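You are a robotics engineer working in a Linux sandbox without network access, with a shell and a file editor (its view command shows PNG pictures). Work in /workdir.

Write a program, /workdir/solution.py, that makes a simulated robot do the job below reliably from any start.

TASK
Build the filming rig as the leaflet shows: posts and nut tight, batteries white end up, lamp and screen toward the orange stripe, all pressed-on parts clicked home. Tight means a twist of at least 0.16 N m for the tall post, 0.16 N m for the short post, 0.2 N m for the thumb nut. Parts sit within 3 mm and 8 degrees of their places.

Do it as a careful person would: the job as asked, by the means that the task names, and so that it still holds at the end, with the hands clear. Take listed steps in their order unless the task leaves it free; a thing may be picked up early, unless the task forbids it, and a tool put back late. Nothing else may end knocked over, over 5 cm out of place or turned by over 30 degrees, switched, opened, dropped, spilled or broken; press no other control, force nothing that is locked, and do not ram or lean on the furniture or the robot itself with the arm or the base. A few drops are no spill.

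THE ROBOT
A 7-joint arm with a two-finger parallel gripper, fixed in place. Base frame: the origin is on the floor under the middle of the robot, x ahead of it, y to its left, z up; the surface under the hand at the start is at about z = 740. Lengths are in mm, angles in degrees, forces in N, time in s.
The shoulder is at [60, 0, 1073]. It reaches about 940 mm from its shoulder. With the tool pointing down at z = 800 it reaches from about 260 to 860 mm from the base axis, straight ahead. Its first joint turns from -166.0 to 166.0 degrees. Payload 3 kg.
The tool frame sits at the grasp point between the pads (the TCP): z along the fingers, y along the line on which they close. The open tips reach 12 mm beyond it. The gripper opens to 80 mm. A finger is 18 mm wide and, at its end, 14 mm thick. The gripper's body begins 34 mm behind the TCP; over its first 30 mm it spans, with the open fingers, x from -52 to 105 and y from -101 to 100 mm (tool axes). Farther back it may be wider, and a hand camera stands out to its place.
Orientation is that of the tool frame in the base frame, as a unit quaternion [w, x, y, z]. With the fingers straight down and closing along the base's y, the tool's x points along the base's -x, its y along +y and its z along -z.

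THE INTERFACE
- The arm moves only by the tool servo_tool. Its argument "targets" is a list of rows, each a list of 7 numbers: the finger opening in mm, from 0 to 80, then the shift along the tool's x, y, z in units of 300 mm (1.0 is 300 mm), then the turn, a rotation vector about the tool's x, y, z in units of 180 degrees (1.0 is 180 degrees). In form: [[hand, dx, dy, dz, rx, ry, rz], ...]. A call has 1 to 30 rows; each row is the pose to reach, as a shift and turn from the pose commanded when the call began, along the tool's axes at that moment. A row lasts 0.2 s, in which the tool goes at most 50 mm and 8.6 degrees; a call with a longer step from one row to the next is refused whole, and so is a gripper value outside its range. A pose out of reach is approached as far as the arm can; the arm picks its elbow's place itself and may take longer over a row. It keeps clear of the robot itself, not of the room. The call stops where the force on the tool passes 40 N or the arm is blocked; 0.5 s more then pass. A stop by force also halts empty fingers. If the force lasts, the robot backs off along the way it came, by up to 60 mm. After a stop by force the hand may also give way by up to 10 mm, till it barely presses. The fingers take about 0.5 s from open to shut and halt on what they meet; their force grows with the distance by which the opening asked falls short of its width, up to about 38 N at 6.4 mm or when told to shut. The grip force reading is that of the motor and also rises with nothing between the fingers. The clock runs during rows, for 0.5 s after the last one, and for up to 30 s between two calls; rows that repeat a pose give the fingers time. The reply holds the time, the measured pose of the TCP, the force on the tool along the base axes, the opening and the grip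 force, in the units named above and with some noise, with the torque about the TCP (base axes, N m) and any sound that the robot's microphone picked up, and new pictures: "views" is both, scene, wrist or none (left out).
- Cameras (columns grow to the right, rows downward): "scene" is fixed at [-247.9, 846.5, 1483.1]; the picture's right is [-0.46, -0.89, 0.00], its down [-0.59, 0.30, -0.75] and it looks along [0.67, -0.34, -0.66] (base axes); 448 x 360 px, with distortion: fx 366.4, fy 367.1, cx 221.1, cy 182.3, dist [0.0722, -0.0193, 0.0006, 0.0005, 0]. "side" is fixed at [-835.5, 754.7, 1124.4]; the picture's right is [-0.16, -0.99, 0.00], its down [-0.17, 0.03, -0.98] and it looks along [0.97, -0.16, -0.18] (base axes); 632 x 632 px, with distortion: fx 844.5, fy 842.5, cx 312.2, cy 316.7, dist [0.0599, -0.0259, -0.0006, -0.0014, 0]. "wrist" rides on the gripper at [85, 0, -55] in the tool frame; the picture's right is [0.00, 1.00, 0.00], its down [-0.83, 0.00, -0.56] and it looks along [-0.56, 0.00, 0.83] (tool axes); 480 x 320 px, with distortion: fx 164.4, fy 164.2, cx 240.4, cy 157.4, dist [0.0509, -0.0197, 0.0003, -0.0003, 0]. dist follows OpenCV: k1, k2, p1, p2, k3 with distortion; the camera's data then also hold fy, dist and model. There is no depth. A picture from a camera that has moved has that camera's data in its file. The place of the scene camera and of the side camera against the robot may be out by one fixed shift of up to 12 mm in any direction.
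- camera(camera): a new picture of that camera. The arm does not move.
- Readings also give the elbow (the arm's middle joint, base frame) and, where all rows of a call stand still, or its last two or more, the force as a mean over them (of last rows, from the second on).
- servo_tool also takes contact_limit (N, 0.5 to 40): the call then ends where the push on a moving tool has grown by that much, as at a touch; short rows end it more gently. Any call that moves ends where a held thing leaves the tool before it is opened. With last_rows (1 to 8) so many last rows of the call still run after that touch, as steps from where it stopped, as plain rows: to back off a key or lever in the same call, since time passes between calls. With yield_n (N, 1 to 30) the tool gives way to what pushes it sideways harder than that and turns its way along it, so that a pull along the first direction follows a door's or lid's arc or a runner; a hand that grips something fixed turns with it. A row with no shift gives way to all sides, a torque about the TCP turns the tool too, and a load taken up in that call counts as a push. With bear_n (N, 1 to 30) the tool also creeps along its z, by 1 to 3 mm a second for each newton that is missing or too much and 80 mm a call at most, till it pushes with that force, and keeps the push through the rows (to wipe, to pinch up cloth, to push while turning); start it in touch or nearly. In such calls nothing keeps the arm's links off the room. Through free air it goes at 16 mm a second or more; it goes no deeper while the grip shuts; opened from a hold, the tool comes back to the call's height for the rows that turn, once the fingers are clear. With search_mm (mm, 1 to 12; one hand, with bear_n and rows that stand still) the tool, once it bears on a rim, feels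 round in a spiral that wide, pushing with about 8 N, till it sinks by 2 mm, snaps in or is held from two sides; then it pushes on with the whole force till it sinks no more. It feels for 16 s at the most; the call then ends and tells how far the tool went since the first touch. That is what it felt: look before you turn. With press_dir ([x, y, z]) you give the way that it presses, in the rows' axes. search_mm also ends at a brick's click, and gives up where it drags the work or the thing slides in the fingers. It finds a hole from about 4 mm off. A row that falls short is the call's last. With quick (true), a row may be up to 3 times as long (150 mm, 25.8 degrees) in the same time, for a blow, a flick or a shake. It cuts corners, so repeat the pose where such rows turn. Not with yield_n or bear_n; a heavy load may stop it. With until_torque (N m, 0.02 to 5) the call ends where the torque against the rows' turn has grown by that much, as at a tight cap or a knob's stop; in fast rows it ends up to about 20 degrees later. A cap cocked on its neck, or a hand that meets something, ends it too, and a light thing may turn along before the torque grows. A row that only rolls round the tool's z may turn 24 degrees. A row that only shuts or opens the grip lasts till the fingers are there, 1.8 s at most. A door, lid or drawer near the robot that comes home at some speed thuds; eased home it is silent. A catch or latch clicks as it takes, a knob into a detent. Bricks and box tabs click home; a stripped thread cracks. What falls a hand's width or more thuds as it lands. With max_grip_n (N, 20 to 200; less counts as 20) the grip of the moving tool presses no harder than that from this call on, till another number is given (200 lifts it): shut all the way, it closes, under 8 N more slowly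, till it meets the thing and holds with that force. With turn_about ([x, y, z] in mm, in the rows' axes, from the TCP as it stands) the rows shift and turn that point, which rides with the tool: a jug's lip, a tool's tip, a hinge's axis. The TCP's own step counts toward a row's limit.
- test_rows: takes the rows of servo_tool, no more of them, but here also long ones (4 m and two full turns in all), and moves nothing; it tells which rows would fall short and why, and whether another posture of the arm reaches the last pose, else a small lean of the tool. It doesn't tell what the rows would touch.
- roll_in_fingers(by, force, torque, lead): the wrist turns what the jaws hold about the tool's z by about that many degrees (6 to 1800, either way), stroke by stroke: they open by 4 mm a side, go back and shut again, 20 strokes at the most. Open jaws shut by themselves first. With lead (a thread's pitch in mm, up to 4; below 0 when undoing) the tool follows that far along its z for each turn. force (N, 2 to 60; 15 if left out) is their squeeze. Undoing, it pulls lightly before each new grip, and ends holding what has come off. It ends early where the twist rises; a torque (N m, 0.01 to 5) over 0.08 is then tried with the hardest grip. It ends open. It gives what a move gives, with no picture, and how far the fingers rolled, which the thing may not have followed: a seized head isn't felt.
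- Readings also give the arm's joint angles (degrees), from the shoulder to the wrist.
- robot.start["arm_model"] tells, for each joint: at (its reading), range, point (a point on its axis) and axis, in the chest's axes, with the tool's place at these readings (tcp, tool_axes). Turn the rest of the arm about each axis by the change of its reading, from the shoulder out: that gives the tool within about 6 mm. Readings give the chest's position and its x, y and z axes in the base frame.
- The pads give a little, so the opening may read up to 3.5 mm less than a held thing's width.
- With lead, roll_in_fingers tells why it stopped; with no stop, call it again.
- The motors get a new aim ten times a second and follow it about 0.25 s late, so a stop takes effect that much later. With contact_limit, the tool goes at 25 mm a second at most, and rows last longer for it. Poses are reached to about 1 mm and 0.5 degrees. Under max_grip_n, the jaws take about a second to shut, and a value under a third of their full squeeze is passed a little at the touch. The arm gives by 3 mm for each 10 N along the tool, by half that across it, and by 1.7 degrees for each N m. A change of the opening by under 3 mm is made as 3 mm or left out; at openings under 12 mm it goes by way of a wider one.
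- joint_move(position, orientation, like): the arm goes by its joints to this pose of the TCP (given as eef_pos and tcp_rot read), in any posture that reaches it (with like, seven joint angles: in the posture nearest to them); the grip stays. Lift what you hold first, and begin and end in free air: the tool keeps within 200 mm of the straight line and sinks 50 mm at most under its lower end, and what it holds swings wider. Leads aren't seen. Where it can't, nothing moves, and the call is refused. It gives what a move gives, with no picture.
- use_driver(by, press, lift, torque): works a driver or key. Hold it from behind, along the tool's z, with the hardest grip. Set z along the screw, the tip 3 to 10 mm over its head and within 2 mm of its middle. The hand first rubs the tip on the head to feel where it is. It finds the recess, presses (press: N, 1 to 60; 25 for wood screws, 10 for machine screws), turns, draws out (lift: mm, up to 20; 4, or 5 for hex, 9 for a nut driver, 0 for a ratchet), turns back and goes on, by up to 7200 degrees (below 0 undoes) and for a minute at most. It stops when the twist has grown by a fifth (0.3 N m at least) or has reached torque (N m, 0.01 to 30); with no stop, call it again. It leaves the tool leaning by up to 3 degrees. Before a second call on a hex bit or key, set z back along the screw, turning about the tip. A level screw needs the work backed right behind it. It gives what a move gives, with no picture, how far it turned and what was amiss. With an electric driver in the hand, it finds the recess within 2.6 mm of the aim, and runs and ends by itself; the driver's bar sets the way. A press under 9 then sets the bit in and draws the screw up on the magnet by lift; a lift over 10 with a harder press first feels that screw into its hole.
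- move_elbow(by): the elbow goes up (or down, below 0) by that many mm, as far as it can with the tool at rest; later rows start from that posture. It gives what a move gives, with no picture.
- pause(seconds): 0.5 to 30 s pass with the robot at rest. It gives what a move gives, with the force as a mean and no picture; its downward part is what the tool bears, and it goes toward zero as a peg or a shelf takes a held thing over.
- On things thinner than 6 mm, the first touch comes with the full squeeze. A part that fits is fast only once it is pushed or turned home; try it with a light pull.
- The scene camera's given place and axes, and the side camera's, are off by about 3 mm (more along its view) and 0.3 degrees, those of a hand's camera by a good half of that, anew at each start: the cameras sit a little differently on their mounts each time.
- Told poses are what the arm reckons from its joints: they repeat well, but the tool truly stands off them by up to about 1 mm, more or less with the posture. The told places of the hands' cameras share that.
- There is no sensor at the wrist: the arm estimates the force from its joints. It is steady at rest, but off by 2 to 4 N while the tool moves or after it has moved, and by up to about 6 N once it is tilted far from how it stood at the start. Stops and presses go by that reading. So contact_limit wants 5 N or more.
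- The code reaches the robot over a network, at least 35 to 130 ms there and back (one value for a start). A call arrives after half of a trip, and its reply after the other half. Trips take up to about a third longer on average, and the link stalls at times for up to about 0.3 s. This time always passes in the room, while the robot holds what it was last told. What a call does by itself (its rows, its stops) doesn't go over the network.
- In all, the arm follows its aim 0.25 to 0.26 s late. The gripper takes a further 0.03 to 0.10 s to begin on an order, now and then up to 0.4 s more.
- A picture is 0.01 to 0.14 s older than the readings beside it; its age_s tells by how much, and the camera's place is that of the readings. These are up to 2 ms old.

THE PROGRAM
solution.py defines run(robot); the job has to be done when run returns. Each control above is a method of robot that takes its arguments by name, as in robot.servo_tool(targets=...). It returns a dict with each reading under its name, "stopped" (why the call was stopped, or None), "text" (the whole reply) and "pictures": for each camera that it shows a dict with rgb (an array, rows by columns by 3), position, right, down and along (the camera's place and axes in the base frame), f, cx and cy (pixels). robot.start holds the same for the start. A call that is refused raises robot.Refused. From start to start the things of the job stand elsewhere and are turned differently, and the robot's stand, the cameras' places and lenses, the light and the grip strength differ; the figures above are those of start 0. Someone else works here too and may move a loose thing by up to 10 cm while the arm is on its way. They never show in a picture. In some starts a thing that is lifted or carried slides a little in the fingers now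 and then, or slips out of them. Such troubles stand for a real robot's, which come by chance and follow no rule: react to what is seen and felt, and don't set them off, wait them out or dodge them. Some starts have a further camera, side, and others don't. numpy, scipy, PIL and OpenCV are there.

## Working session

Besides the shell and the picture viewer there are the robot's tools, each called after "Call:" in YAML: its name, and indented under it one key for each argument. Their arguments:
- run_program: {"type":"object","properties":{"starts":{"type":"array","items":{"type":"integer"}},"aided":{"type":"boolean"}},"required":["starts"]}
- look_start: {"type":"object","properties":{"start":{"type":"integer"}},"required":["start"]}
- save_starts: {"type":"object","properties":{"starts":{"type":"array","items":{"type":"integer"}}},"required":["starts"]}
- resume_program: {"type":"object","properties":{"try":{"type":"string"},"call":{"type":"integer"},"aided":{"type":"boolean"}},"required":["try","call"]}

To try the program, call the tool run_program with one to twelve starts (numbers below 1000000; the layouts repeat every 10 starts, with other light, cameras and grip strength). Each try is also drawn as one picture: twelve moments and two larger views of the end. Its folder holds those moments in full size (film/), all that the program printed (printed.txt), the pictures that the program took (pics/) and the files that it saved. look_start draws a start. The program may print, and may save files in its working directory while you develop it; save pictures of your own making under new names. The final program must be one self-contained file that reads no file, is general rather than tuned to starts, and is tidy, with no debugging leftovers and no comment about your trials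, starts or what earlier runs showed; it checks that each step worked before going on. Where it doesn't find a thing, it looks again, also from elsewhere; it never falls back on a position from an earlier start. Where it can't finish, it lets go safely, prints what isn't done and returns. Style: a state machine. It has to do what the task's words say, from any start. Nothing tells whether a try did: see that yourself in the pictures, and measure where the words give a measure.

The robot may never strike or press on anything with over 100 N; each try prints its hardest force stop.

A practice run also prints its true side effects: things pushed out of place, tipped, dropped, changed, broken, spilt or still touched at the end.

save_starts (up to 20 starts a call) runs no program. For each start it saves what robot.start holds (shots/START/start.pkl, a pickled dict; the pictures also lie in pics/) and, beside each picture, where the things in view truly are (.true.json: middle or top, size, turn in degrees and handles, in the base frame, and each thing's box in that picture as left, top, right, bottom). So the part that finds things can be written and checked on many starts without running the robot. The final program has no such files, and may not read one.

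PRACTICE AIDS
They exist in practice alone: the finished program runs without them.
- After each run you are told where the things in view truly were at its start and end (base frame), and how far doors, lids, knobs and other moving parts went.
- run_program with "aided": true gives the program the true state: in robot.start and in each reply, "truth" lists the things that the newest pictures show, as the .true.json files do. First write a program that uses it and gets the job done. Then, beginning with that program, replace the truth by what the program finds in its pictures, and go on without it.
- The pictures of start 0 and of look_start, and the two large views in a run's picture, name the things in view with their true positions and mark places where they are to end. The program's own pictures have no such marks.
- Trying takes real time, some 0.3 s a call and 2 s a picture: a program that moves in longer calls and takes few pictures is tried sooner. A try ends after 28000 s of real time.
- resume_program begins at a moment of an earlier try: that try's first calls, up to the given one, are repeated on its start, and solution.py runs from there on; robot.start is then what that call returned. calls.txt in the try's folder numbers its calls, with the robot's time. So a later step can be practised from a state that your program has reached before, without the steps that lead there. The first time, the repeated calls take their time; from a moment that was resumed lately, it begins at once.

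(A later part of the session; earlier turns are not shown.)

```bash
cd /workdir; cat src/i_builder.py
```

```text
# ---------------------------------------------------------------- the job

MOST_MOVES = 12  # toward any one part
MOST_TROUBLES = 6  # with any one part
SAG = 20  # the room under a carried part, in case it has slid down in the fingers
SEATING, TIGHTENING, TIGHT = 0.22, 0.36, 0.25  # the twists that find a thread's seat, tighten it and prove it (N m)


class State(Enum):
    SURVEY = auto()
    PLAN = auto()
    APPROACH = auto()
    GRIP = auto()
    SLIDE = auto()
    NUDGE = auto()
    CARRY = auto()
    SET_DOWN = auto()
    ALIGN = auto()
    INSERT = auto()
    PRESS = auto()
    RELEASE = auto()
    SCREW = auto()
    CHECK = auto()
    RECOVER = auto()
    PUT_BACK = auto()
    GIVE_UP_HOLD = auto()
    FINISH = auto()
    DONE = auto()


class Builder:
    """The state machine. Each state is the method of its name, which gives the next state or raises Trouble."""

    def __init__(self, robot):
        self.arm = Arm(robot)
        self.bench = Bench(self.arm.shoulder)
        self.pilot = Pilot(self.arm, self.bench)
        self.finder = Finder(self.arm, self.bench, self.pilot)
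        self.planner = Planner(self.arm, self.bench)
        self.done = []
        self.given_up = set()  # missing things that are looked for again only when they are needed
        self.moves, self.troubles = Counter(), Counter()
        self.move = None
        self.origin = None  # where the held part came from, and what carried it there

    @property
    def part(self):
        """The part whose turn it is."""
        return next((name for name in STEPS if name not in self.done), "block")

    def run(self, state=State.SURVEY):
        while state is not State.DONE:
            try:
                entering(self, state)  #dev
                state = getattr(self, state.name.lower())()
            except (Trouble, self.arm.robot.Refused) as trouble:
                print(f"{self.part}, {state.name.lower()}: {trouble}")
                self.troubles[self.part] += 1
                self.planner.failed += [self.move] if self.move else []
                state = State.DONE if state is State.FINISH else State.RECOVER

    def survey(self):
        self.finder.survey()
        return State.PLAN

    def plan(self):
        bench, planner = self.bench, self.planner
        self.move = None
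        needed = {"plate", "leaflet", self.part}
        if set(bench.missing) - self.given_up or needed - set(bench.places):
            self.finder.hunt()
            self.given_up = set(bench.missing)
        if needed - set(bench.places):
            raise Trouble("not found: " + ", ".join(bench.missing))
        if self.part in STEPS:
            self.move = planner.toward_mounting(self.part)
        elif SHAPES["block"].travel(bench.places["block"], planner.home("block")) > 30:
            self.move = planner.best(planner.pushes())
        else:
            return State.FINISH
        self.moves[self.part] += 1
        if not self.move or self.moves[self.part] > MOST_MOVES:
            raise Trouble("no way to go on was found")
        log("MOVE", self.move.kind.name, self.move.name, self.move.grip.point, "lean %.0f" % np.linalg.norm(attitude(self.move.grasp)[1]), {k: round(float(v)) for k, v in self.move.costs.items() if v > 2})  #dev
        return State.APPROACH

    def approach(self):
        """Comes to the thing and makes sure that it, and all else in sight, still stands where it did."""
        move, bench, finder = self.move, self.bench, self.finder
        if move.name in IN_SLOTS and move.name in bench.bases:
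            views = finder.views_of(move.name)
            if finder.refit(bench.root(move.name), views, 2):
                finder.refit(move.name, views, 18)
        before, root = bench.places[move.name], bench.root(move.name)
        self.pilot.travel(backed(before @ move.grasp, HOVER), move.grip.opening)
        view = finder.look()
        astray = set(finder.vanished(view))
        if not finder.refit(root, [view]) or SHAPES[move.name].travel(before, bench.places[move.name]) > 10:
            astray.add(root)
        elif move.name in IN_SLOTS:
            finder.refit(move.name, [view], 3)
        for name in astray:
            finder.locate(name)
        return State.PLAN if astray else State.GRIP

    def grip(self):
        arm, move = self.arm, self.move
        tool = self.bench.places[move.name] @ move.grasp
        arm.settle(backed(tool, HOVER - 6))
        if arm.creep(tool, 4) > 3:
            raise Trouble(f"the fingers met something on their way to the {move.name}")
        if move.kind is Kind.NUDGE:
            return State.NUDGE
        if move.kind is not Kind.PUSH:
            arm.shut(move.grip.force)
            log("gripped", arm.width, (inverse(tool) @ arm.tool)[:3, 3].round(1), arm.force.round())  #dev
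            if not move.grip.fits(arm.width):
                raise Trouble(f"the fingers did not get the {move.name}")
        return State.SLIDE if move.kind in (Kind.DRAG, Kind.PUSH) else State.CARRY

    def slide(self):
        """Draws or pushes a thing over the table, and looks where it came to stand."""
        arm, bench, move = self.arm, self.bench, self.move
        place, start = bench.places[move.name], arm.tool
        lift = 2.0 if move.name in STEPS else 0.0
        stopped = arm.follow([raised(arm.aim, lift), *line(raised(arm.aim, lift), raised(move.goal @ move.grasp, lift), 6, 2)])
        log("slid", stopped, arm.force.round(), arm.width)  #dev
        shift = (arm.tool[:3, 3] - start[:3, 3]) * (1, 1, 0)
        arm.follow([raised(arm.aim if move.kind is Kind.PUSH else arm.tool, -lift)])
        if move.kind is Kind.DRAG:
            reached = dragged(place, move.grasp[:3, 3], shift, self.planner.handles(move.name)[1])[-1]
        else:
            reached = shifted(move.goal, place[:3, 3] + shift - move.goal[:3, 3])
        bench.move(move.name, reached @ inverse(place))
        self.let_go()
        self.finder.locate(move.name)
        self.planner.drawn[move.name] = self.planner.drawn[move.name] @ inverse(place) @ bench.places.get(move.name, reached)
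        return State.PLAN

    def nudge(self):
        """Presses the fingertips on a part, draws it along, and looks how it has come to lie."""
        arm, move = self.arm, self.move
        shift = (move.goal - self.bench.places[move.name])[:3, 3]
        arm.creep(raised(arm.aim, -11), 1.5)
        arm.follow(line(arm.aim, raised(shifted(arm.aim, shift), -1.5), 4), contact_limit=14)
        self.rise(HOVER)
        self.finder.examine(move.name, move.goal)
        return State.PLAN

    def carry(self):
        arm, bench, move = self.arm, self.bench, self.move
        place = bench.places[move.name]
        slip = (inverse(place @ move.grasp) @ arm.tool)[:3, 3] * (1, 0, 1)
        self.origin = place, bench.bases.get(move.name)
        self.pilot.load = move.name, shifted(inverse(move.grasp), -slip)
        bench.forget(move.name)
        self.rise(30)
        self.check_hold()
        self.pilot.travel(self.tool_for(self.hover if move.inserts else raised(move.goal, SAG)))
        self.check_hold()
        return State.ALIGN if move.inserts else State.SET_DOWN

    @property
    def hover(self):
        """The place over its seat at which a part is looked at."""
        step = STEPS[self.move.name]
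        return self.beside(self.move.goal, 0, -step.shy, step.entry + SAG)

    def beside(self, place, *shift):
        """The place, shifted along the plate's axes."""
        return shifted(place, self.bench.places["plate"][:3, :3] @ shift)

    def tool_for(self, place):
        return place @ inverse(self.pilot.load[1])

    def check_hold(self):
        if not self.move.grip.fits(self.arm.width):
            log("LOST", self.move.name, self.arm.width, self.arm.tool[:3, 3].round(), self.arm.reading.get("heard"))  #dev
            raise Trouble(f"the {self.move.name} left the fingers")

    def rise(self, height):
        self.arm.fly([self.arm.within_reach(tool) for tool in line(self.arm.aim, raised(self.arm.aim, height), 5)])

    def let_go(self):
        self.arm.hold(1, self.move.grip.opening)
        self.pilot.load = None
        self.arm.fly([self.arm.within_reach(tool) for tool in line(self.arm.aim, backed(self.arm.aim, HOVER), 10)])

    def lower(self, place, pecks=()):
        """Lowers the held part to a place, feeling for the way in if need be; tells whether it got there."""
        arm, goal = self.arm, self.tool_for(place)

        def sinks():
            arm.creep(raised(arm.aim, min(goal[2, 3] - arm.aim[2, 3], 0)), 2.5)
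            log("lowered", (inverse(place) @ arm.tool @ self.pilot.load[1])[:3, 3].round(1), arm.force.round())  #dev
            self.check_hold()
            return arm.tool[2, 3] - goal[2, 3] < 5.5

        if sinks():
            return True
        for peck in pecks:
            arm.follow([raised(arm.tool, 2.5)])
            arm.follow([self.tool_for(self.beside(place, *peck, arm.aim[2, 3] - goal[2, 3]))] * 2)
            if sinks():
                return True
        for width in () if pecks else (3, 5):
            arm.search(width)
            if sinks():
                return True
        return False

    def set_down(self):
        name, goal = self.move.name, self.move.goal
        self.finder.follow_slide(self.finder.look())
        self.arm.settle(self.tool_for(raised(goal, 7)))
        self.arm.creep(self.tool_for(raised(goal, -0.5 if self.move.kind is Kind.PARK else -3)), 1.5)
        self.check_hold()
        self.arm.follow([raised(self.arm.tool, 0.5)])
        self.bench.put(name, goal)
        self.let_go()
        if self.move.kind is Kind.TURN:
            self.finder.examine(name, goal)
        return State.PLAN

    def align(self):
        """Over its seat, finds how the part lies in the fingers and where its base stands."""
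        bench, move = self.bench, self.move
        if move.kind is Kind.PROP:
            return State.INSERT
        base, view = STEPS[move.name].base, self.finder.look()
        self.finder.follow_slide(view)
        before = bench.places[base]
        if not self.finder.refit("plate", [view], 2):
            raise Trouble("the rig is not where it was")
        if base not in ROUND and base != "plate":
            self.finder.refit(base, [view], 0.7)
        move.goal = bench.places[base] @ inverse(before) @ move.goal
        return State.INSERT

    def insert(self):
        arm, move, step = self.arm, self.move, STEPS[self.move.name]
        for shy in sorted({step.shy, 0}, reverse=True):
            arm.settle(self.tool_for(self.beside(move.goal, 0, -shy, step.entry + 3)))
        if not self.lower(raised(move.goal, step.rest - 1), step.pecks):
            raise Trouble(f"the {move.name} did not go in")
        if move.name == "phone":
            error = (self.tool_for(move.goal) - arm.tool)[:3, 3] @ self.bench.places["plate"][:3, 0]
            arm.follow([self.beside(arm.aim, error, 0, 0)] * 2)
        return State.PRESS if step.joint == "snap" else State.RELEASE

    def press(self):
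        """Presses the part home; where it does not click, presses again a little to each side."""
        arm, snaps, seated = self.arm, self.arm.snaps, self.tool_for(self.move.goal)
        sunk = raised(arm.aim, seated[2, 3] - arm.aim[2, 3])
        for spot in (sunk, seated, *(shifted(seated, 1.6 * direction(side)) for side in range(0, 360, 60))):
            arm.follow(line(arm.aim, raised(spot, arm.aim[2, 3] - spot[2, 3]), 1))
            for depth in np.arange(3, 18, 2.0):
                arm.follow(line(arm.aim, raised(spot, -depth), 2))
                if arm.snaps > snaps or arm.force[2] > 26:
                    break
            log("pressed", depth, (inverse(self.move.goal) @ arm.tool @ self.pilot.load[1])[:3, 3].round(1), arm.force.round(), arm.reading.get("heard"))  #dev
            arm.follow([raised(arm.aim, arm.tool[2, 3] - arm.aim[2, 3])])
            if arm.snaps > snaps:
                return State.RELEASE
            arm.follow([raised(arm.aim, 1.5)])
        raise Trouble(f"the {self.move.name} did not click")

    def release(self):
        name, step = self.move.name, STEPS[self.move.name]
        self.bench.put(name, self.bench.seat(name) if self.move.kind is Kind.MOUNT else self.move.goal, step.base)
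        if step.joint == "screw":
            self.arm.hold(1, self.move.grip.opening)
            self.pilot.load = None
            return State.SCREW
        self.let_go()
        return State.CHECK if self.move.kind is Kind.MOUNT else State.PLAN

    def screw(self):
        """Winds the part down stroke by stroke, until it stands up to a firm twist."""
        arm, name, step = self.arm, self.move.name, STEPS[self.move.name]
        grip, (heading, arc) = step.grips[0], self.planner.screwing_arc(name)
        point, turned, tight = apply(self.bench.seat(name), grip.point), 0, False
        if arm.tool[2, 2] > -0.998 or not 0 <= (heading - attitude(arm.tool)[0]) % 360 <= arc:
            self.let_go()
            self.pilot.travel(tool_at(point + HOVER * Z, heading), grip.opening)
            arm.settle(tool_at(point + HOVER * Z, heading))
            if arm.creep(tool_at(point + step.rest * Z, heading)) > 3:
                raise Trouble(f"the fingers met something on their way to the {name}")

        def stroke(degrees, force, torque):
            height = max(step.rest - turned * LEAD / 360, 0.5)
            arm.fly(arm.sweep(arm.aim, tool_at(point + height * Z, heading)), grip.opening)
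            rose = arm.wind(min(degrees, arc), force, torque)
            log("wound", round(turned), torque, arm.reading["fingers rolled"], rose) if rose or force > 30 else 0  #dev
            return rose

        while not tight:
            if turned > 360 * (step.rest + 4) / LEAD:
                raise Trouble(f"the {name} does not get tight")
            seated = stroke(arc, 30, SEATING)
            turned += arm.reading["fingers rolled"] + 20 * seated
            if seated or turned > 360 * (step.rest + 1) / LEAD:
                stroke(50, 60, TIGHTENING)
                stroke(50, 60, TIGHTENING)
                tight = stroke(30, 60, TIGHT)
        self.let_go()
        return State.CHECK

    def check(self):
        """Looks whether the part sits in its seat."""
        bench, name = self.bench, self.move.name
        views = self.finder.views_of(name)
        self.finder.refit("plate", views, 2)
        seat = bench.seat(name)
        starts = [(x, 0, 0, 0, 0, 0) for x in ((0, -7, 7, -14, 14) if name == "phone" else (0,))]
        fit = best_fit([(SHAPES[name], seat)], views, seat, (1.5, 1.5, 3, 0, 0, 0 if name in ROUND else 4),
                       bench.others([name]), starts, (5, 3, 2, 1.5))
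        log("CHECK", name, told(fit, seat, seat), off(name, fit.motion @ seat))  #dev
        error = inverse(seat) @ fit.motion @ seat
        if fit.evidence < FAINT:
            bench.mislay(name, seat[:3, 3])
            raise Trouble(f"the {name} is not in its seat")
        if STEPS[name].joint == "slot" and (error[2, 3] > 4 or name == "phone" and abs(error[0, 3]) > 2):
            bench.put(name, fit.motion @ seat, STEPS[name].base)
            raise Trouble(f"the {name} sits off its place")
        if name not in ROUND:
            bench.put(name, seat @ upright(*error[:2, 3], 0, yaw_of(error)), STEPS[name].base)
        self.done.append(name)
        return State.PLAN

    def recover(self):
        """After a trouble: tries a held part again or puts it back; else frees the hand and looks anew."""
        arm, bench, move, troubles = self.arm, self.bench, self.move, self.troubles[self.part]
        arm.aim = arm.tool
        if troubles > MOST_TROUBLES + 2 * bool(self.pilot.load):
            return State.FINISH
        if self.pilot.load and not move.grip.fits(arm.width):
            return State.GIVE_UP_HOLD
        if self.pilot.load and (troubles % 2 == 0 or troubles > MOST_TROUBLES or not move.inserts):
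            return State.PUT_BACK
        if self.pilot.load:
            self.rise(SAG)
            self.pilot.travel(self.tool_for(self.hover))
            return State.ALIGN
        if "plate" not in bench.places and not self.done:
            return State.SURVEY
        if move:
            self.let_go()
            for name in {"plate", bench.root(move.name)} & set(bench.places) - set(STEPS):
                self.finder.locate(name)
            if move.name in set(STEPS) & set(bench.places):
                self.finder.examine(move.name, bench.places[move.name])
        return State.PLAN

    def put_back(self):
        """Returns the held part to where it came from, so that it can be taken anew."""
        name, (place, base) = self.move.name, self.origin
        entry = 18 if base == "block" else STEPS[name].entry if base else 0
        self.rise(SAG)
        self.pilot.travel(self.tool_for(raised(place, entry + SAG)))
        self.finder.follow_slide(self.finder.look())
        self.arm.creep(self.tool_for(raised(place, entry + 5 if base else -3)))
        if base:
            self.lower(raised(place, -0.5))
        self.arm.follow([raised(self.arm.tool, 0.5)])
        self.bench.put(name, place, base)
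        self.let_go()
        self.finder.locate("plate")
        self.finder.examine(name, place)
        return State.FINISH if self.troubles[self.part] > MOST_TROUBLES else State.PLAN

    def give_up_hold(self):
        """Frees the hand of a part that has slipped; one that is still caught somehow is first set down."""
        arm, name = self.arm, self.move.name
        if arm.width > 2:
            tool = self.tool_for(self.origin[0])
            if np.hypot(*(arm.tool - tool)[:2, 3]) > 5:
                self.pilot.travel(raised(tool, 70))
            arm.creep(tool)
        here = apply(arm.tool @ self.pilot.load[1], SHAPES[name].middle)
        back = self.origin[0][:3, 3] - here
        self.bench.mislay(name, here + unit(back) * min(np.linalg.norm(back) / 2, 60))
        self.let_go()
        self.rise(max(self.bench.table + 140 - arm.aim[2, 3], 1))
        return State.FINISH if self.troubles[self.part] > MOST_TROUBLES else State.PLAN

    def finish(self):
        """Tells how the job ended, sets down what the hand still holds and takes the hand clear."""
        arm, left = self.arm, [name for name in STEPS if name not in self.done]
        print("Not done: " + ", ".join(left) if left else "The rig is built.")
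        if self.pilot.load:
            arm.creep(raised(arm.aim, self.bench.table - arm.aim[2, 3]))
        if self.move:
            self.let_go()
        self.rise(max(self.bench.table + 300 - arm.aim[2, 3], 1))
        return State.DONE


def run(robot):
    Builder(robot).run()
```

```bash
cd /workdir; cat src/e_arm.py src/f_bench.py
```

```text
# ---------------------------------------------------------------- the arm

UPPER_ARM, FOREARM, WRIST_OFFSET, WRIST_TO_TCP = 326.6, 392.8, 88.0, 207.0
LEAD = 1.15  # how far the threads advance in a turn
ROLL_RANGE = (-106, 196)  # the heading, counted from the way out from the shoulder, that the last joint allows


class Trouble(Exception):
    """A step did not work."""


class OutOfReach(Trouble):
    """The arm could not take a pose."""


def attitude(tool):
    """Splits the tool's orientation into a heading and a swing (a level rotation vector) away from straight down."""
    axis = np.cross(-Z, tool[:3, 2])
    swing = unit(axis) * np.degrees(np.arctan2(np.linalg.norm(axis), -tool[2, 2]))
    return yaw_of(turn(swing, -1) @ tool[:3, :3] @ DOWN), swing


def line(start, goal, step=40.0, turn_step=8.0, count=None):
    """Poses on the straight way from start to goal."""
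    spin = Rotation.from_matrix(goal[:3, :3] @ start[:3, :3].T).as_rotvec(degrees=True)
    count = count or max(1, int(np.ceil(max(distance(start, goal) / step, np.linalg.norm(spin) / turn_step))))
    return [pose(start[:3, 3] + (goal[:3, 3] - start[:3, 3]) * k / count, turn(spin, k / count) @ start[:3, :3])
            for k in range(1, count + 1)]


def backed(tool, length):
    """The pose drawn back along the fingers."""
    return tool @ pose((0, 0, -length))


def raised(matrix, height):
    return shifted(matrix, Z * height)


class Arm:
    """Moves the robot by poses in the base frame and keeps its newest reading."""

    def __init__(self, robot):
        self.robot = robot
        self.reading = robot.start
        self.aim = self.tool
        self.opening = min(80.0, robot.start["width"])
        self.shoulder = np.array(robot.start["chest position"]) + np.array(robot.start["chest axes"])[0] * 60
        self.snaps = 0

    @property
    def tool(self):
        return tool_pose(self.reading)

    @property
    def width(self):
        return self.reading["width"]

    @property
    def force(self):
        return np.array(self.reading.get("mean force", self.reading["contact_force"]), float)

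    def bearing(self, point):
        return angle_of(np.asarray(point)[:2] - self.shoulder[:2])

    def radius(self, point):
        return float(np.hypot(*(np.asarray(point)[:2] - self.shoulder[:2])))

    def roll(self, tool):
        return wrap(attitude(tool)[0] - self.bearing(tool[:3, 3]) - 45) + 45

    def wrist(self, tool):
        flange = tool[:3, 3] - WRIST_TO_TCP * tool[:3, 2]
        home = self.shoulder - flange
        return flange + WRIST_OFFSET * unit(home - (home @ tool[:3, 2]) * tool[:3, 2])

    def spare_reach(self, tool):
        """How much farther the arm could stretch at this pose; below zero if it cannot take it."""
        stretch = np.linalg.norm(self.wrist(tool) - self.shoulder)
        roll, sideways = self.roll(tool), abs(attitude(tool)[1] @ direction(self.bearing(tool[:3, 3])))
        spare_roll = min(roll - ROLL_RANGE[0], ROLL_RANGE[1] - roll) - max(sideways - 15, 0)
        return min(UPPER_ARM + FOREARM - stretch, stretch - 270, 3 * spare_roll)

    def spare_upright(self, point):
        """How much farther the arm could stretch with the hand pointing down at this point."""
        rise = point[2] + WRIST_TO_TCP - self.shoulder[2]
        return UPPER_ARM + FOREARM - np.hypot(self.radius(point) - WRIST_OFFSET, rise)

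    def sweep(self, start, goal):
        """Poses from start to goal, round the shoulder, that roll the way the last joint allows."""
        first, last = (np.r_[self.radius(t[:3, 3]), self.bearing(t[:3, 3]), t[2, 3], self.roll(t),
                             turn(Z, -self.bearing(t[:3, 3])) @ attitude(t)[1]] for t in (start, goal))
        change = last - first
        turning = abs(change[1] + change[3]) + np.linalg.norm(change[4:]) + abs(change[1]) * np.linalg.norm(last[4:]) / 57
        count = max(1, int(np.ceil(max(distance(start, goal) / 35, turning / 7.5))))
        poses = []
        for k in range(1, count + 1):
            radius, bearing, height, roll, *swing = first + change * k / count
            position = np.r_[(self.shoulder + direction(bearing) * radius)[:2], height]
            poses.append(pose(position, turn(Z, bearing) @ turn(swing, 1) @ turn(Z, roll) @ DOWN))
        return poses

    def within_reach(self, tool):
        """The pose, drawn in toward the shoulder if the arm is too short for it."""
        excess = np.linalg.norm(self.wrist(tool) - self.shoulder) - (UPPER_ARM + FOREARM - 3)
        return shifted(tool, -direction(self.bearing(tool[:3, 3])) * max(1.1 * excess, 0))

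    def call(self, name, **arguments):
        self.reading = getattr(self.robot, name)(**arguments)
        self.reading.get("heard") and log("HEARD", self.reading["heard"])  #dev
        self.snaps += any(sound in str(self.reading.get("heard")) for sound in ("snap", "click"))
        return self.reading["stopped"]

    def follow(self, poses, opening=None, **options):
        """Goes through the poses; gives the reason if it was stopped."""
        if opening is not None:
            self.opening = float(np.clip(opening, 0, 80))
        steps = [step for start, goal in zip([self.aim, *poses], poses) for step in line(start, goal, 45, 8.3)]
        while steps:
            relative = [inverse(self.aim) @ step for step in steps[:30]]
            spins = Rotation.from_matrix([r[:3, :3] for r in relative]).as_rotvec() / np.pi
            count = next((k for k, spin in enumerate(spins) if np.linalg.norm(spin) > 0.9), len(spins))
            rows = [[self.opening, *(r[:3, 3] / 300).tolist(), *s.tolist()] for r, s in zip(relative[:count], spins)]
            stopped = self.call("servo_tool", targets=rows, **options)
            if not stopped and "out of reach" in self.reading["text"]:
                stopped = "out of reach"
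            if stopped or "bear_n" in options:
                self.aim = self.tool
                return stopped
            self.aim, steps = steps[count - 1], steps[count:]
        return None

    def fly(self, poses, opening=None):
        """Goes through free air, where the measured pose also corrects the reckoned aim."""
        stopped = self.follow([*poses, poses[-1]], opening)
        if stopped:
            raise (OutOfReach if stopped == "out of reach" else Trouble)("the arm was stopped on its way: " + stopped)
        self.aim = line(self.aim, self.tool, count=2)[0]

    def settle(self, goal):
        """Comes to a pose in free air as closely as the readings tell."""
        for _ in range(4):
            self.fly(line(self.aim, goal, 8))
            if distance(self.tool, goal) < 0.3:
                break

    def creep(self, goal, step=3.0):
        """Goes slowly to goal or until it meets something; gives the distance that is left."""
        for _ in range(4):
            before = self.tool
            stopped = self.follow(line(self.aim, goal, step), contact_limit=7)
            if not stopped or distance(before, self.tool) < 2:
                break
        return distance(self.tool, goal)

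    def hold(self, rows=1, opening=None, **options):
        return self.follow([self.aim] * rows, opening, **options)

    def shut(self, force):
        self.hold(1, 0, max_grip_n=force)

    def search(self, width):
        """Bears down lightly and feels round for the way in."""
        self.hold(5, bear_n=8, search_mm=width, press_dir=(self.aim[:3, :3].T @ -Z).tolist())

    def wind(self, degrees, force, torque):
        """One stroke of screwing down, which leaves the fingers open; tells whether the twist rose to torque."""
        stopped = self.call("roll_in_fingers", by=float(degrees), force=force, torque=torque, lead=LEAD)
        self.aim, self.opening = self.tool, min(self.width, 80)
        if "hold nothing" in str(stopped):
            raise Trouble("there was nothing to screw down")
        return "twist" in str(stopped)


# ---------------------------------------------------------------- what is known of the bench

NEAR = 25.0  # gaps wider than this do not matter


@lru_cache(None)
def hand_shape(opening):
    """The fingers, the gripper's body, the camera and the wrist, in the tool's frame."""
    half = opening / 2
    fingers = [box(width, sorted((side * half, side * (half + thickness))), height) for side in (1, -1)
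               for width, thickness, height in ((18, 14, (-8, 12)), (20, 19, (-22, -8)), (21, 25, (-34, -22)))]
    body = box(42, 204, (-70, -34)), box(64, 204, (-110, -70)), box((-53, -20), 34, (-84, -44))
    camera = box((77, 109), 28, (-86, -48)), box((20, 56), 12, (-106, -79)), box((56, 78), 12, (-94, -70))
    wrist = rod(90, (-265, -108)), box((0, 72), (-72, 0), (-148, -108))
    return Shape(*fingers, *body, *camera, *wrist, spacing=200)


WRIST = Shape(box(125, 125, (-65, 100)), spacing=200)  # the room that the joints above the hand take up


def lowest(shape, place):
    return (shape.corners @ place[2, :3]).min() + place[2, 3]


def gap_between(shape, places, other, other_place):
    """The narrowest gap between a shape at these places and another one, as far as it is under NEAR."""
    between = np.linalg.inv(places) @ other_place
    middles = between[:, :3, :3] @ other.middle + between[:, :3, 3]
    between = between[shape.gap(middles) < other.radius + NEAR]
    gap = NEAR
    for solid, points, poses in ((other, shape.tips, np.linalg.inv(between)), (shape, other.cloud, between)):
        x, y, z = inside = np.hstack(poses[:, :3, :3] @ points.T + poses[:, :3, 3:]) if len(poses) else np.zeros((3, 0))
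        low, high = solid.low - gap, solid.high + gap
        near = (x > low[0]) & (x < high[0]) & (y > low[1]) & (y < high[1]) & (z > low[2]) & (z < high[2])
        gap = solid.gap(inside.T[near]).min(initial=gap)
    return gap


def depth_in(sides, points):
    """How far each point lies inside a convex outline, seen from above."""
    return -(points[:, :2] @ sides[:, :2].T + sides[:, 2]).max(1)


class Bench:
    """The table, the room round it, and the places of the things."""
    CELL, SPAN = 6, 200

    def __init__(self, shoulder):
        self.shoulder = shoulder
        self.table = TABLE_HEIGHT
        self.places = {}
        self.bases = dict.fromkeys(IN_BLOCK, "block")  # what each thing sits in or on, if not the table
        self.missing = {name: {name: np.eye(4)} for name in LOOSE}  # each with the poses of all that it carries
        self.missing["block"].update(IN_BLOCK)
        self.last_seen = {}  # for the missing parts that may have fallen
        self.cells = (np.indices((2 * self.SPAN, 2 * self.SPAN, 1)).reshape(3, -1).T - (self.SPAN, self.SPAN, 0)) * self.CELL
        self.bare = np.zeros((2 * self.SPAN, 2 * self.SPAN), np.uint8)
        self.rim = self.walls = None

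    def note(self, view):
        """Marks where the picture shows bare table. The room is taken to hold that and the way to the shoulder."""
        bare = view.table_share(self.cells + Z * self.table).reshape(self.bare.shape) > 0.7
        self.bare |= cv2.morphologyEx(bare.astype(np.uint8), cv2.MORPH_OPEN, np.ones((3, 3)))
        count, labels, sizes, _ = cv2.connectedComponentsWithStats(self.bare)
        if count > 1:
            table = self.cells[labels.ravel() == 1 + sizes[1:, cv2.CC_STAT_AREA].argmax(), :2]
            corners = cv2.convexHull(np.float32(table))[:, 0]
            self.rim, self.walls = (ConvexHull(points).equations for points in (corners, [*corners, self.shoulder[:2]]))

    def is_bare(self, points):
        x, y = np.clip(np.rint(points[:, :2] / self.CELL).astype(int) + self.SPAN, 0, 2 * self.SPAN - 1).T
        return self.bare[x, y] > 0

    def is_open(self, points):
        """Which points lie over the part of the table that the job can be on: not behind the leaflet or far off."""
        inside = (depth_in(self.rim, points) > 12) & (np.abs(np.hypot(*(points - self.shoulder)[:, :2].T) - 620) < 380)
        if "leaflet" in self.places:
            x, y, _ = apply(inverse(self.places["leaflet"]), points).T
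            inside &= (y < 0) | (np.abs(x) > SHAPES["leaflet"].high[0] + 12)
        return inside

    def surface(self, points):
        """The points, moved up or down onto the table or onto what stands there."""
        sky = points.mean(0) + 1e5 * Z
        rays = np.c_[points[:, :2], np.full(len(points), self.table)] - sky
        shares = [shape.hits(apply(inverse(place), sky), rays @ place[:3, :3]).min(1) for shape, place in self.others(["leaflet"])]
        return sky + rays * np.min([np.ones(len(points)), *shares], axis=0)[:, None]

    def stands(self, name):
        """Whether a thing stands upright on the table or sits in its base."""
        place = self.places[name]
        return tilt_of(place) < 45 if name in self.bases else tilt_of(place) < 1 and place[2, 3] < self.table + 3

    def group(self, name):
        """The thing and all that it carries."""
        return [name, *(member for rider, base in self.bases.items() if base == name for member in self.group(rider))]

    def root(self, name):
        return self.root(self.bases[name]) if name in self.bases else name

    def things(self, names):
        return [(SHAPES[name], self.places[name]) for name in names]

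    def others(self, names):
        return self.things(name for name in self.places if name not in names)

    def put(self, name, place, base=None):
        self.forget(name)
        self.places[name] = place
        if base:
            self.bases[name] = base

    def forget(self, name):
        self.places.pop(name, None)
        self.bases.pop(name, None)

    def lose(self, name):
        back = inverse(self.places[name])
        self.missing[name] = {member: back @ self.places.pop(member) for member in self.group(name)}

    def mislay(self, name, spot):
        self.forget(name)
        self.last_seen[name] = spot
        self.missing[name] = {name: np.eye(4)}

    def regain(self, name, place):
        self.last_seen.pop(name, None)
        self.places.update({member: place @ inside for member, inside in self.missing.pop(name).items()})

    def move(self, name, motion):
        for member in self.group(name):
            self.places[member] = motion @ self.places[member]

    def seat(self, name):
        return self.places[STEPS[name].base] @ pose(STEPS[name].seat)

    def holders(self, name):
        """The places in which other things can hold a part, each with that thing."""
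        ways = [np.eye(4), *PHONE_ON_END] if name == "phone" else [np.eye(4)]
        homes = [(STEPS[name].base, pose(STEPS[name].seat) @ way) for way in ways]
        homes += [("block", IN_BLOCK[name])] if name in IN_BLOCK else []
        return [(base, self.places[base] @ home) for base, home in homes if base in self.places]

    def gaps(self, shape, places, ignore=()):
        """The narrowest gap that a shape at these places leaves to each thing near it, and to the walls."""
        gaps = {"wall": min(depth_in(self.walls, apply(place, shape.corners)).min() for place in places)}
        middles = np.array([apply(place, shape.middle) for place in places])
        for name, own_place in self.places.items():
            apart = np.linalg.norm(middles - apply(own_place, SHAPES[name].middle), axis=1).min()
            if name not in ignore and apart < shape.radius + SHAPES[name].radius + NEAR:
                gaps[name] = gap_between(shape, places, SHAPES[name], own_place)
        return gaps

    def hand_gaps(self, tools, opening, ignore=()):
        hand = hand_shape(round(opening))
        return {**self.gaps(hand, tools, ignore), "table": min(lowest(hand, tool) for tool in tools) - self.table}


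# ---------------------------------------------------------------- moving about

CAMERA = np.array([85.0, 0, -55])  # the hand camera's place in the tool's frame
SIGHT = np.array([-0.5, 0, 0.866])  # a line of sight from it that passes clear of the fingers


class Pilot:
    """Takes the hand, and what it holds, from place to place over the things on the bench."""
    MARGIN = 16

    def __init__(self, arm, bench):
        self.arm, self.bench = arm, bench
        self.load = None  # the name of the held part and its pose in the tool's frame

    def clearance(self, tools, opening):
        gaps = self.bench.hand_gaps(tools, opening)
        gaps["wall"] += self.MARGIN
        if self.load:
            name, held = self.load
            places = [tool @ held for tool in tools]
            gaps["load"] = min(self.bench.gaps(SHAPES[name], places).values())
            gaps["table"] = min(gaps["table"], *(lowest(SHAPES[name], place) - self.bench.table for place in places))
        gaps["wrist"] = min(self.bench.gaps(WRIST, [pose(self.arm.wrist(tool)) for tool in tools]).values()) + self.MARGIN
        return min(gaps.values())

    def route(self, goal, opening):
        """Straight up, across at the lowest clear height, and straight down; None if no height is clear."""
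        arm, start = self.arm, self.arm.aim
        for height in np.arange(min(start[2, 3], goal[2, 3]), self.bench.table + 420, 15):
            first, last = (arm.within_reach(raised(tool, max(height - tool[2, 3], 0))) for tool in (start, goal))
            across = [arm.within_reach(tool) for tool in arm.sweep(first, last)]
            if all(self.clearance([tool], opening) >= self.MARGIN for tool in (first, *across)):
                return [*line(start, first, 30), first, *across, last, *line(last, goal, 20)]
        return None

    def travel(self, goal, opening=None):
        route = self.route(goal, max(opening or 0, self.arm.width))
        if not route:
            raise Trouble("no clear way was found")
        self.arm.fly(route, opening)

    def viewpoints(self, target, size, count, ignore=()):
        """Poses that show a thing of this size from different sides."""
        bearing, blockers = self.arm.bearing(target), self.bench.others(ignore)
        options = itertools.product((0, 45, -45, 85, -85, 135, 180), (0, 18, 35), (1, 1.3, 1.7, 2.3))
        chosen = {}
        for roll, lean, scale in sorted(options, key=lambda o: abs(o[0]) / 150 + o[1] / 40 + o[2]):
            tool = tool_at(target, bearing + roll, lean) @ pose(-CAMERA - SIGHT * scale * max(125, 1.2 * size))
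            eye = apply(tool, CAMERA)
            if (all(abs(roll - taken) > 40 for taken in chosen) and self.arm.spare_reach(tool) > 8
                    and not any(shape.hides(*np.split(apply(inverse(place), [eye, target]), 2))[0] for shape, place in blockers)
                    and self.clearance([tool], 80) >= self.MARGIN):
                chosen[roll] = tool
                if len(chosen) == count:
                    break
        return sorted(chosen.values(), key=lambda tool: abs(self.arm.roll(tool) - self.arm.roll(self.arm.aim)))
```

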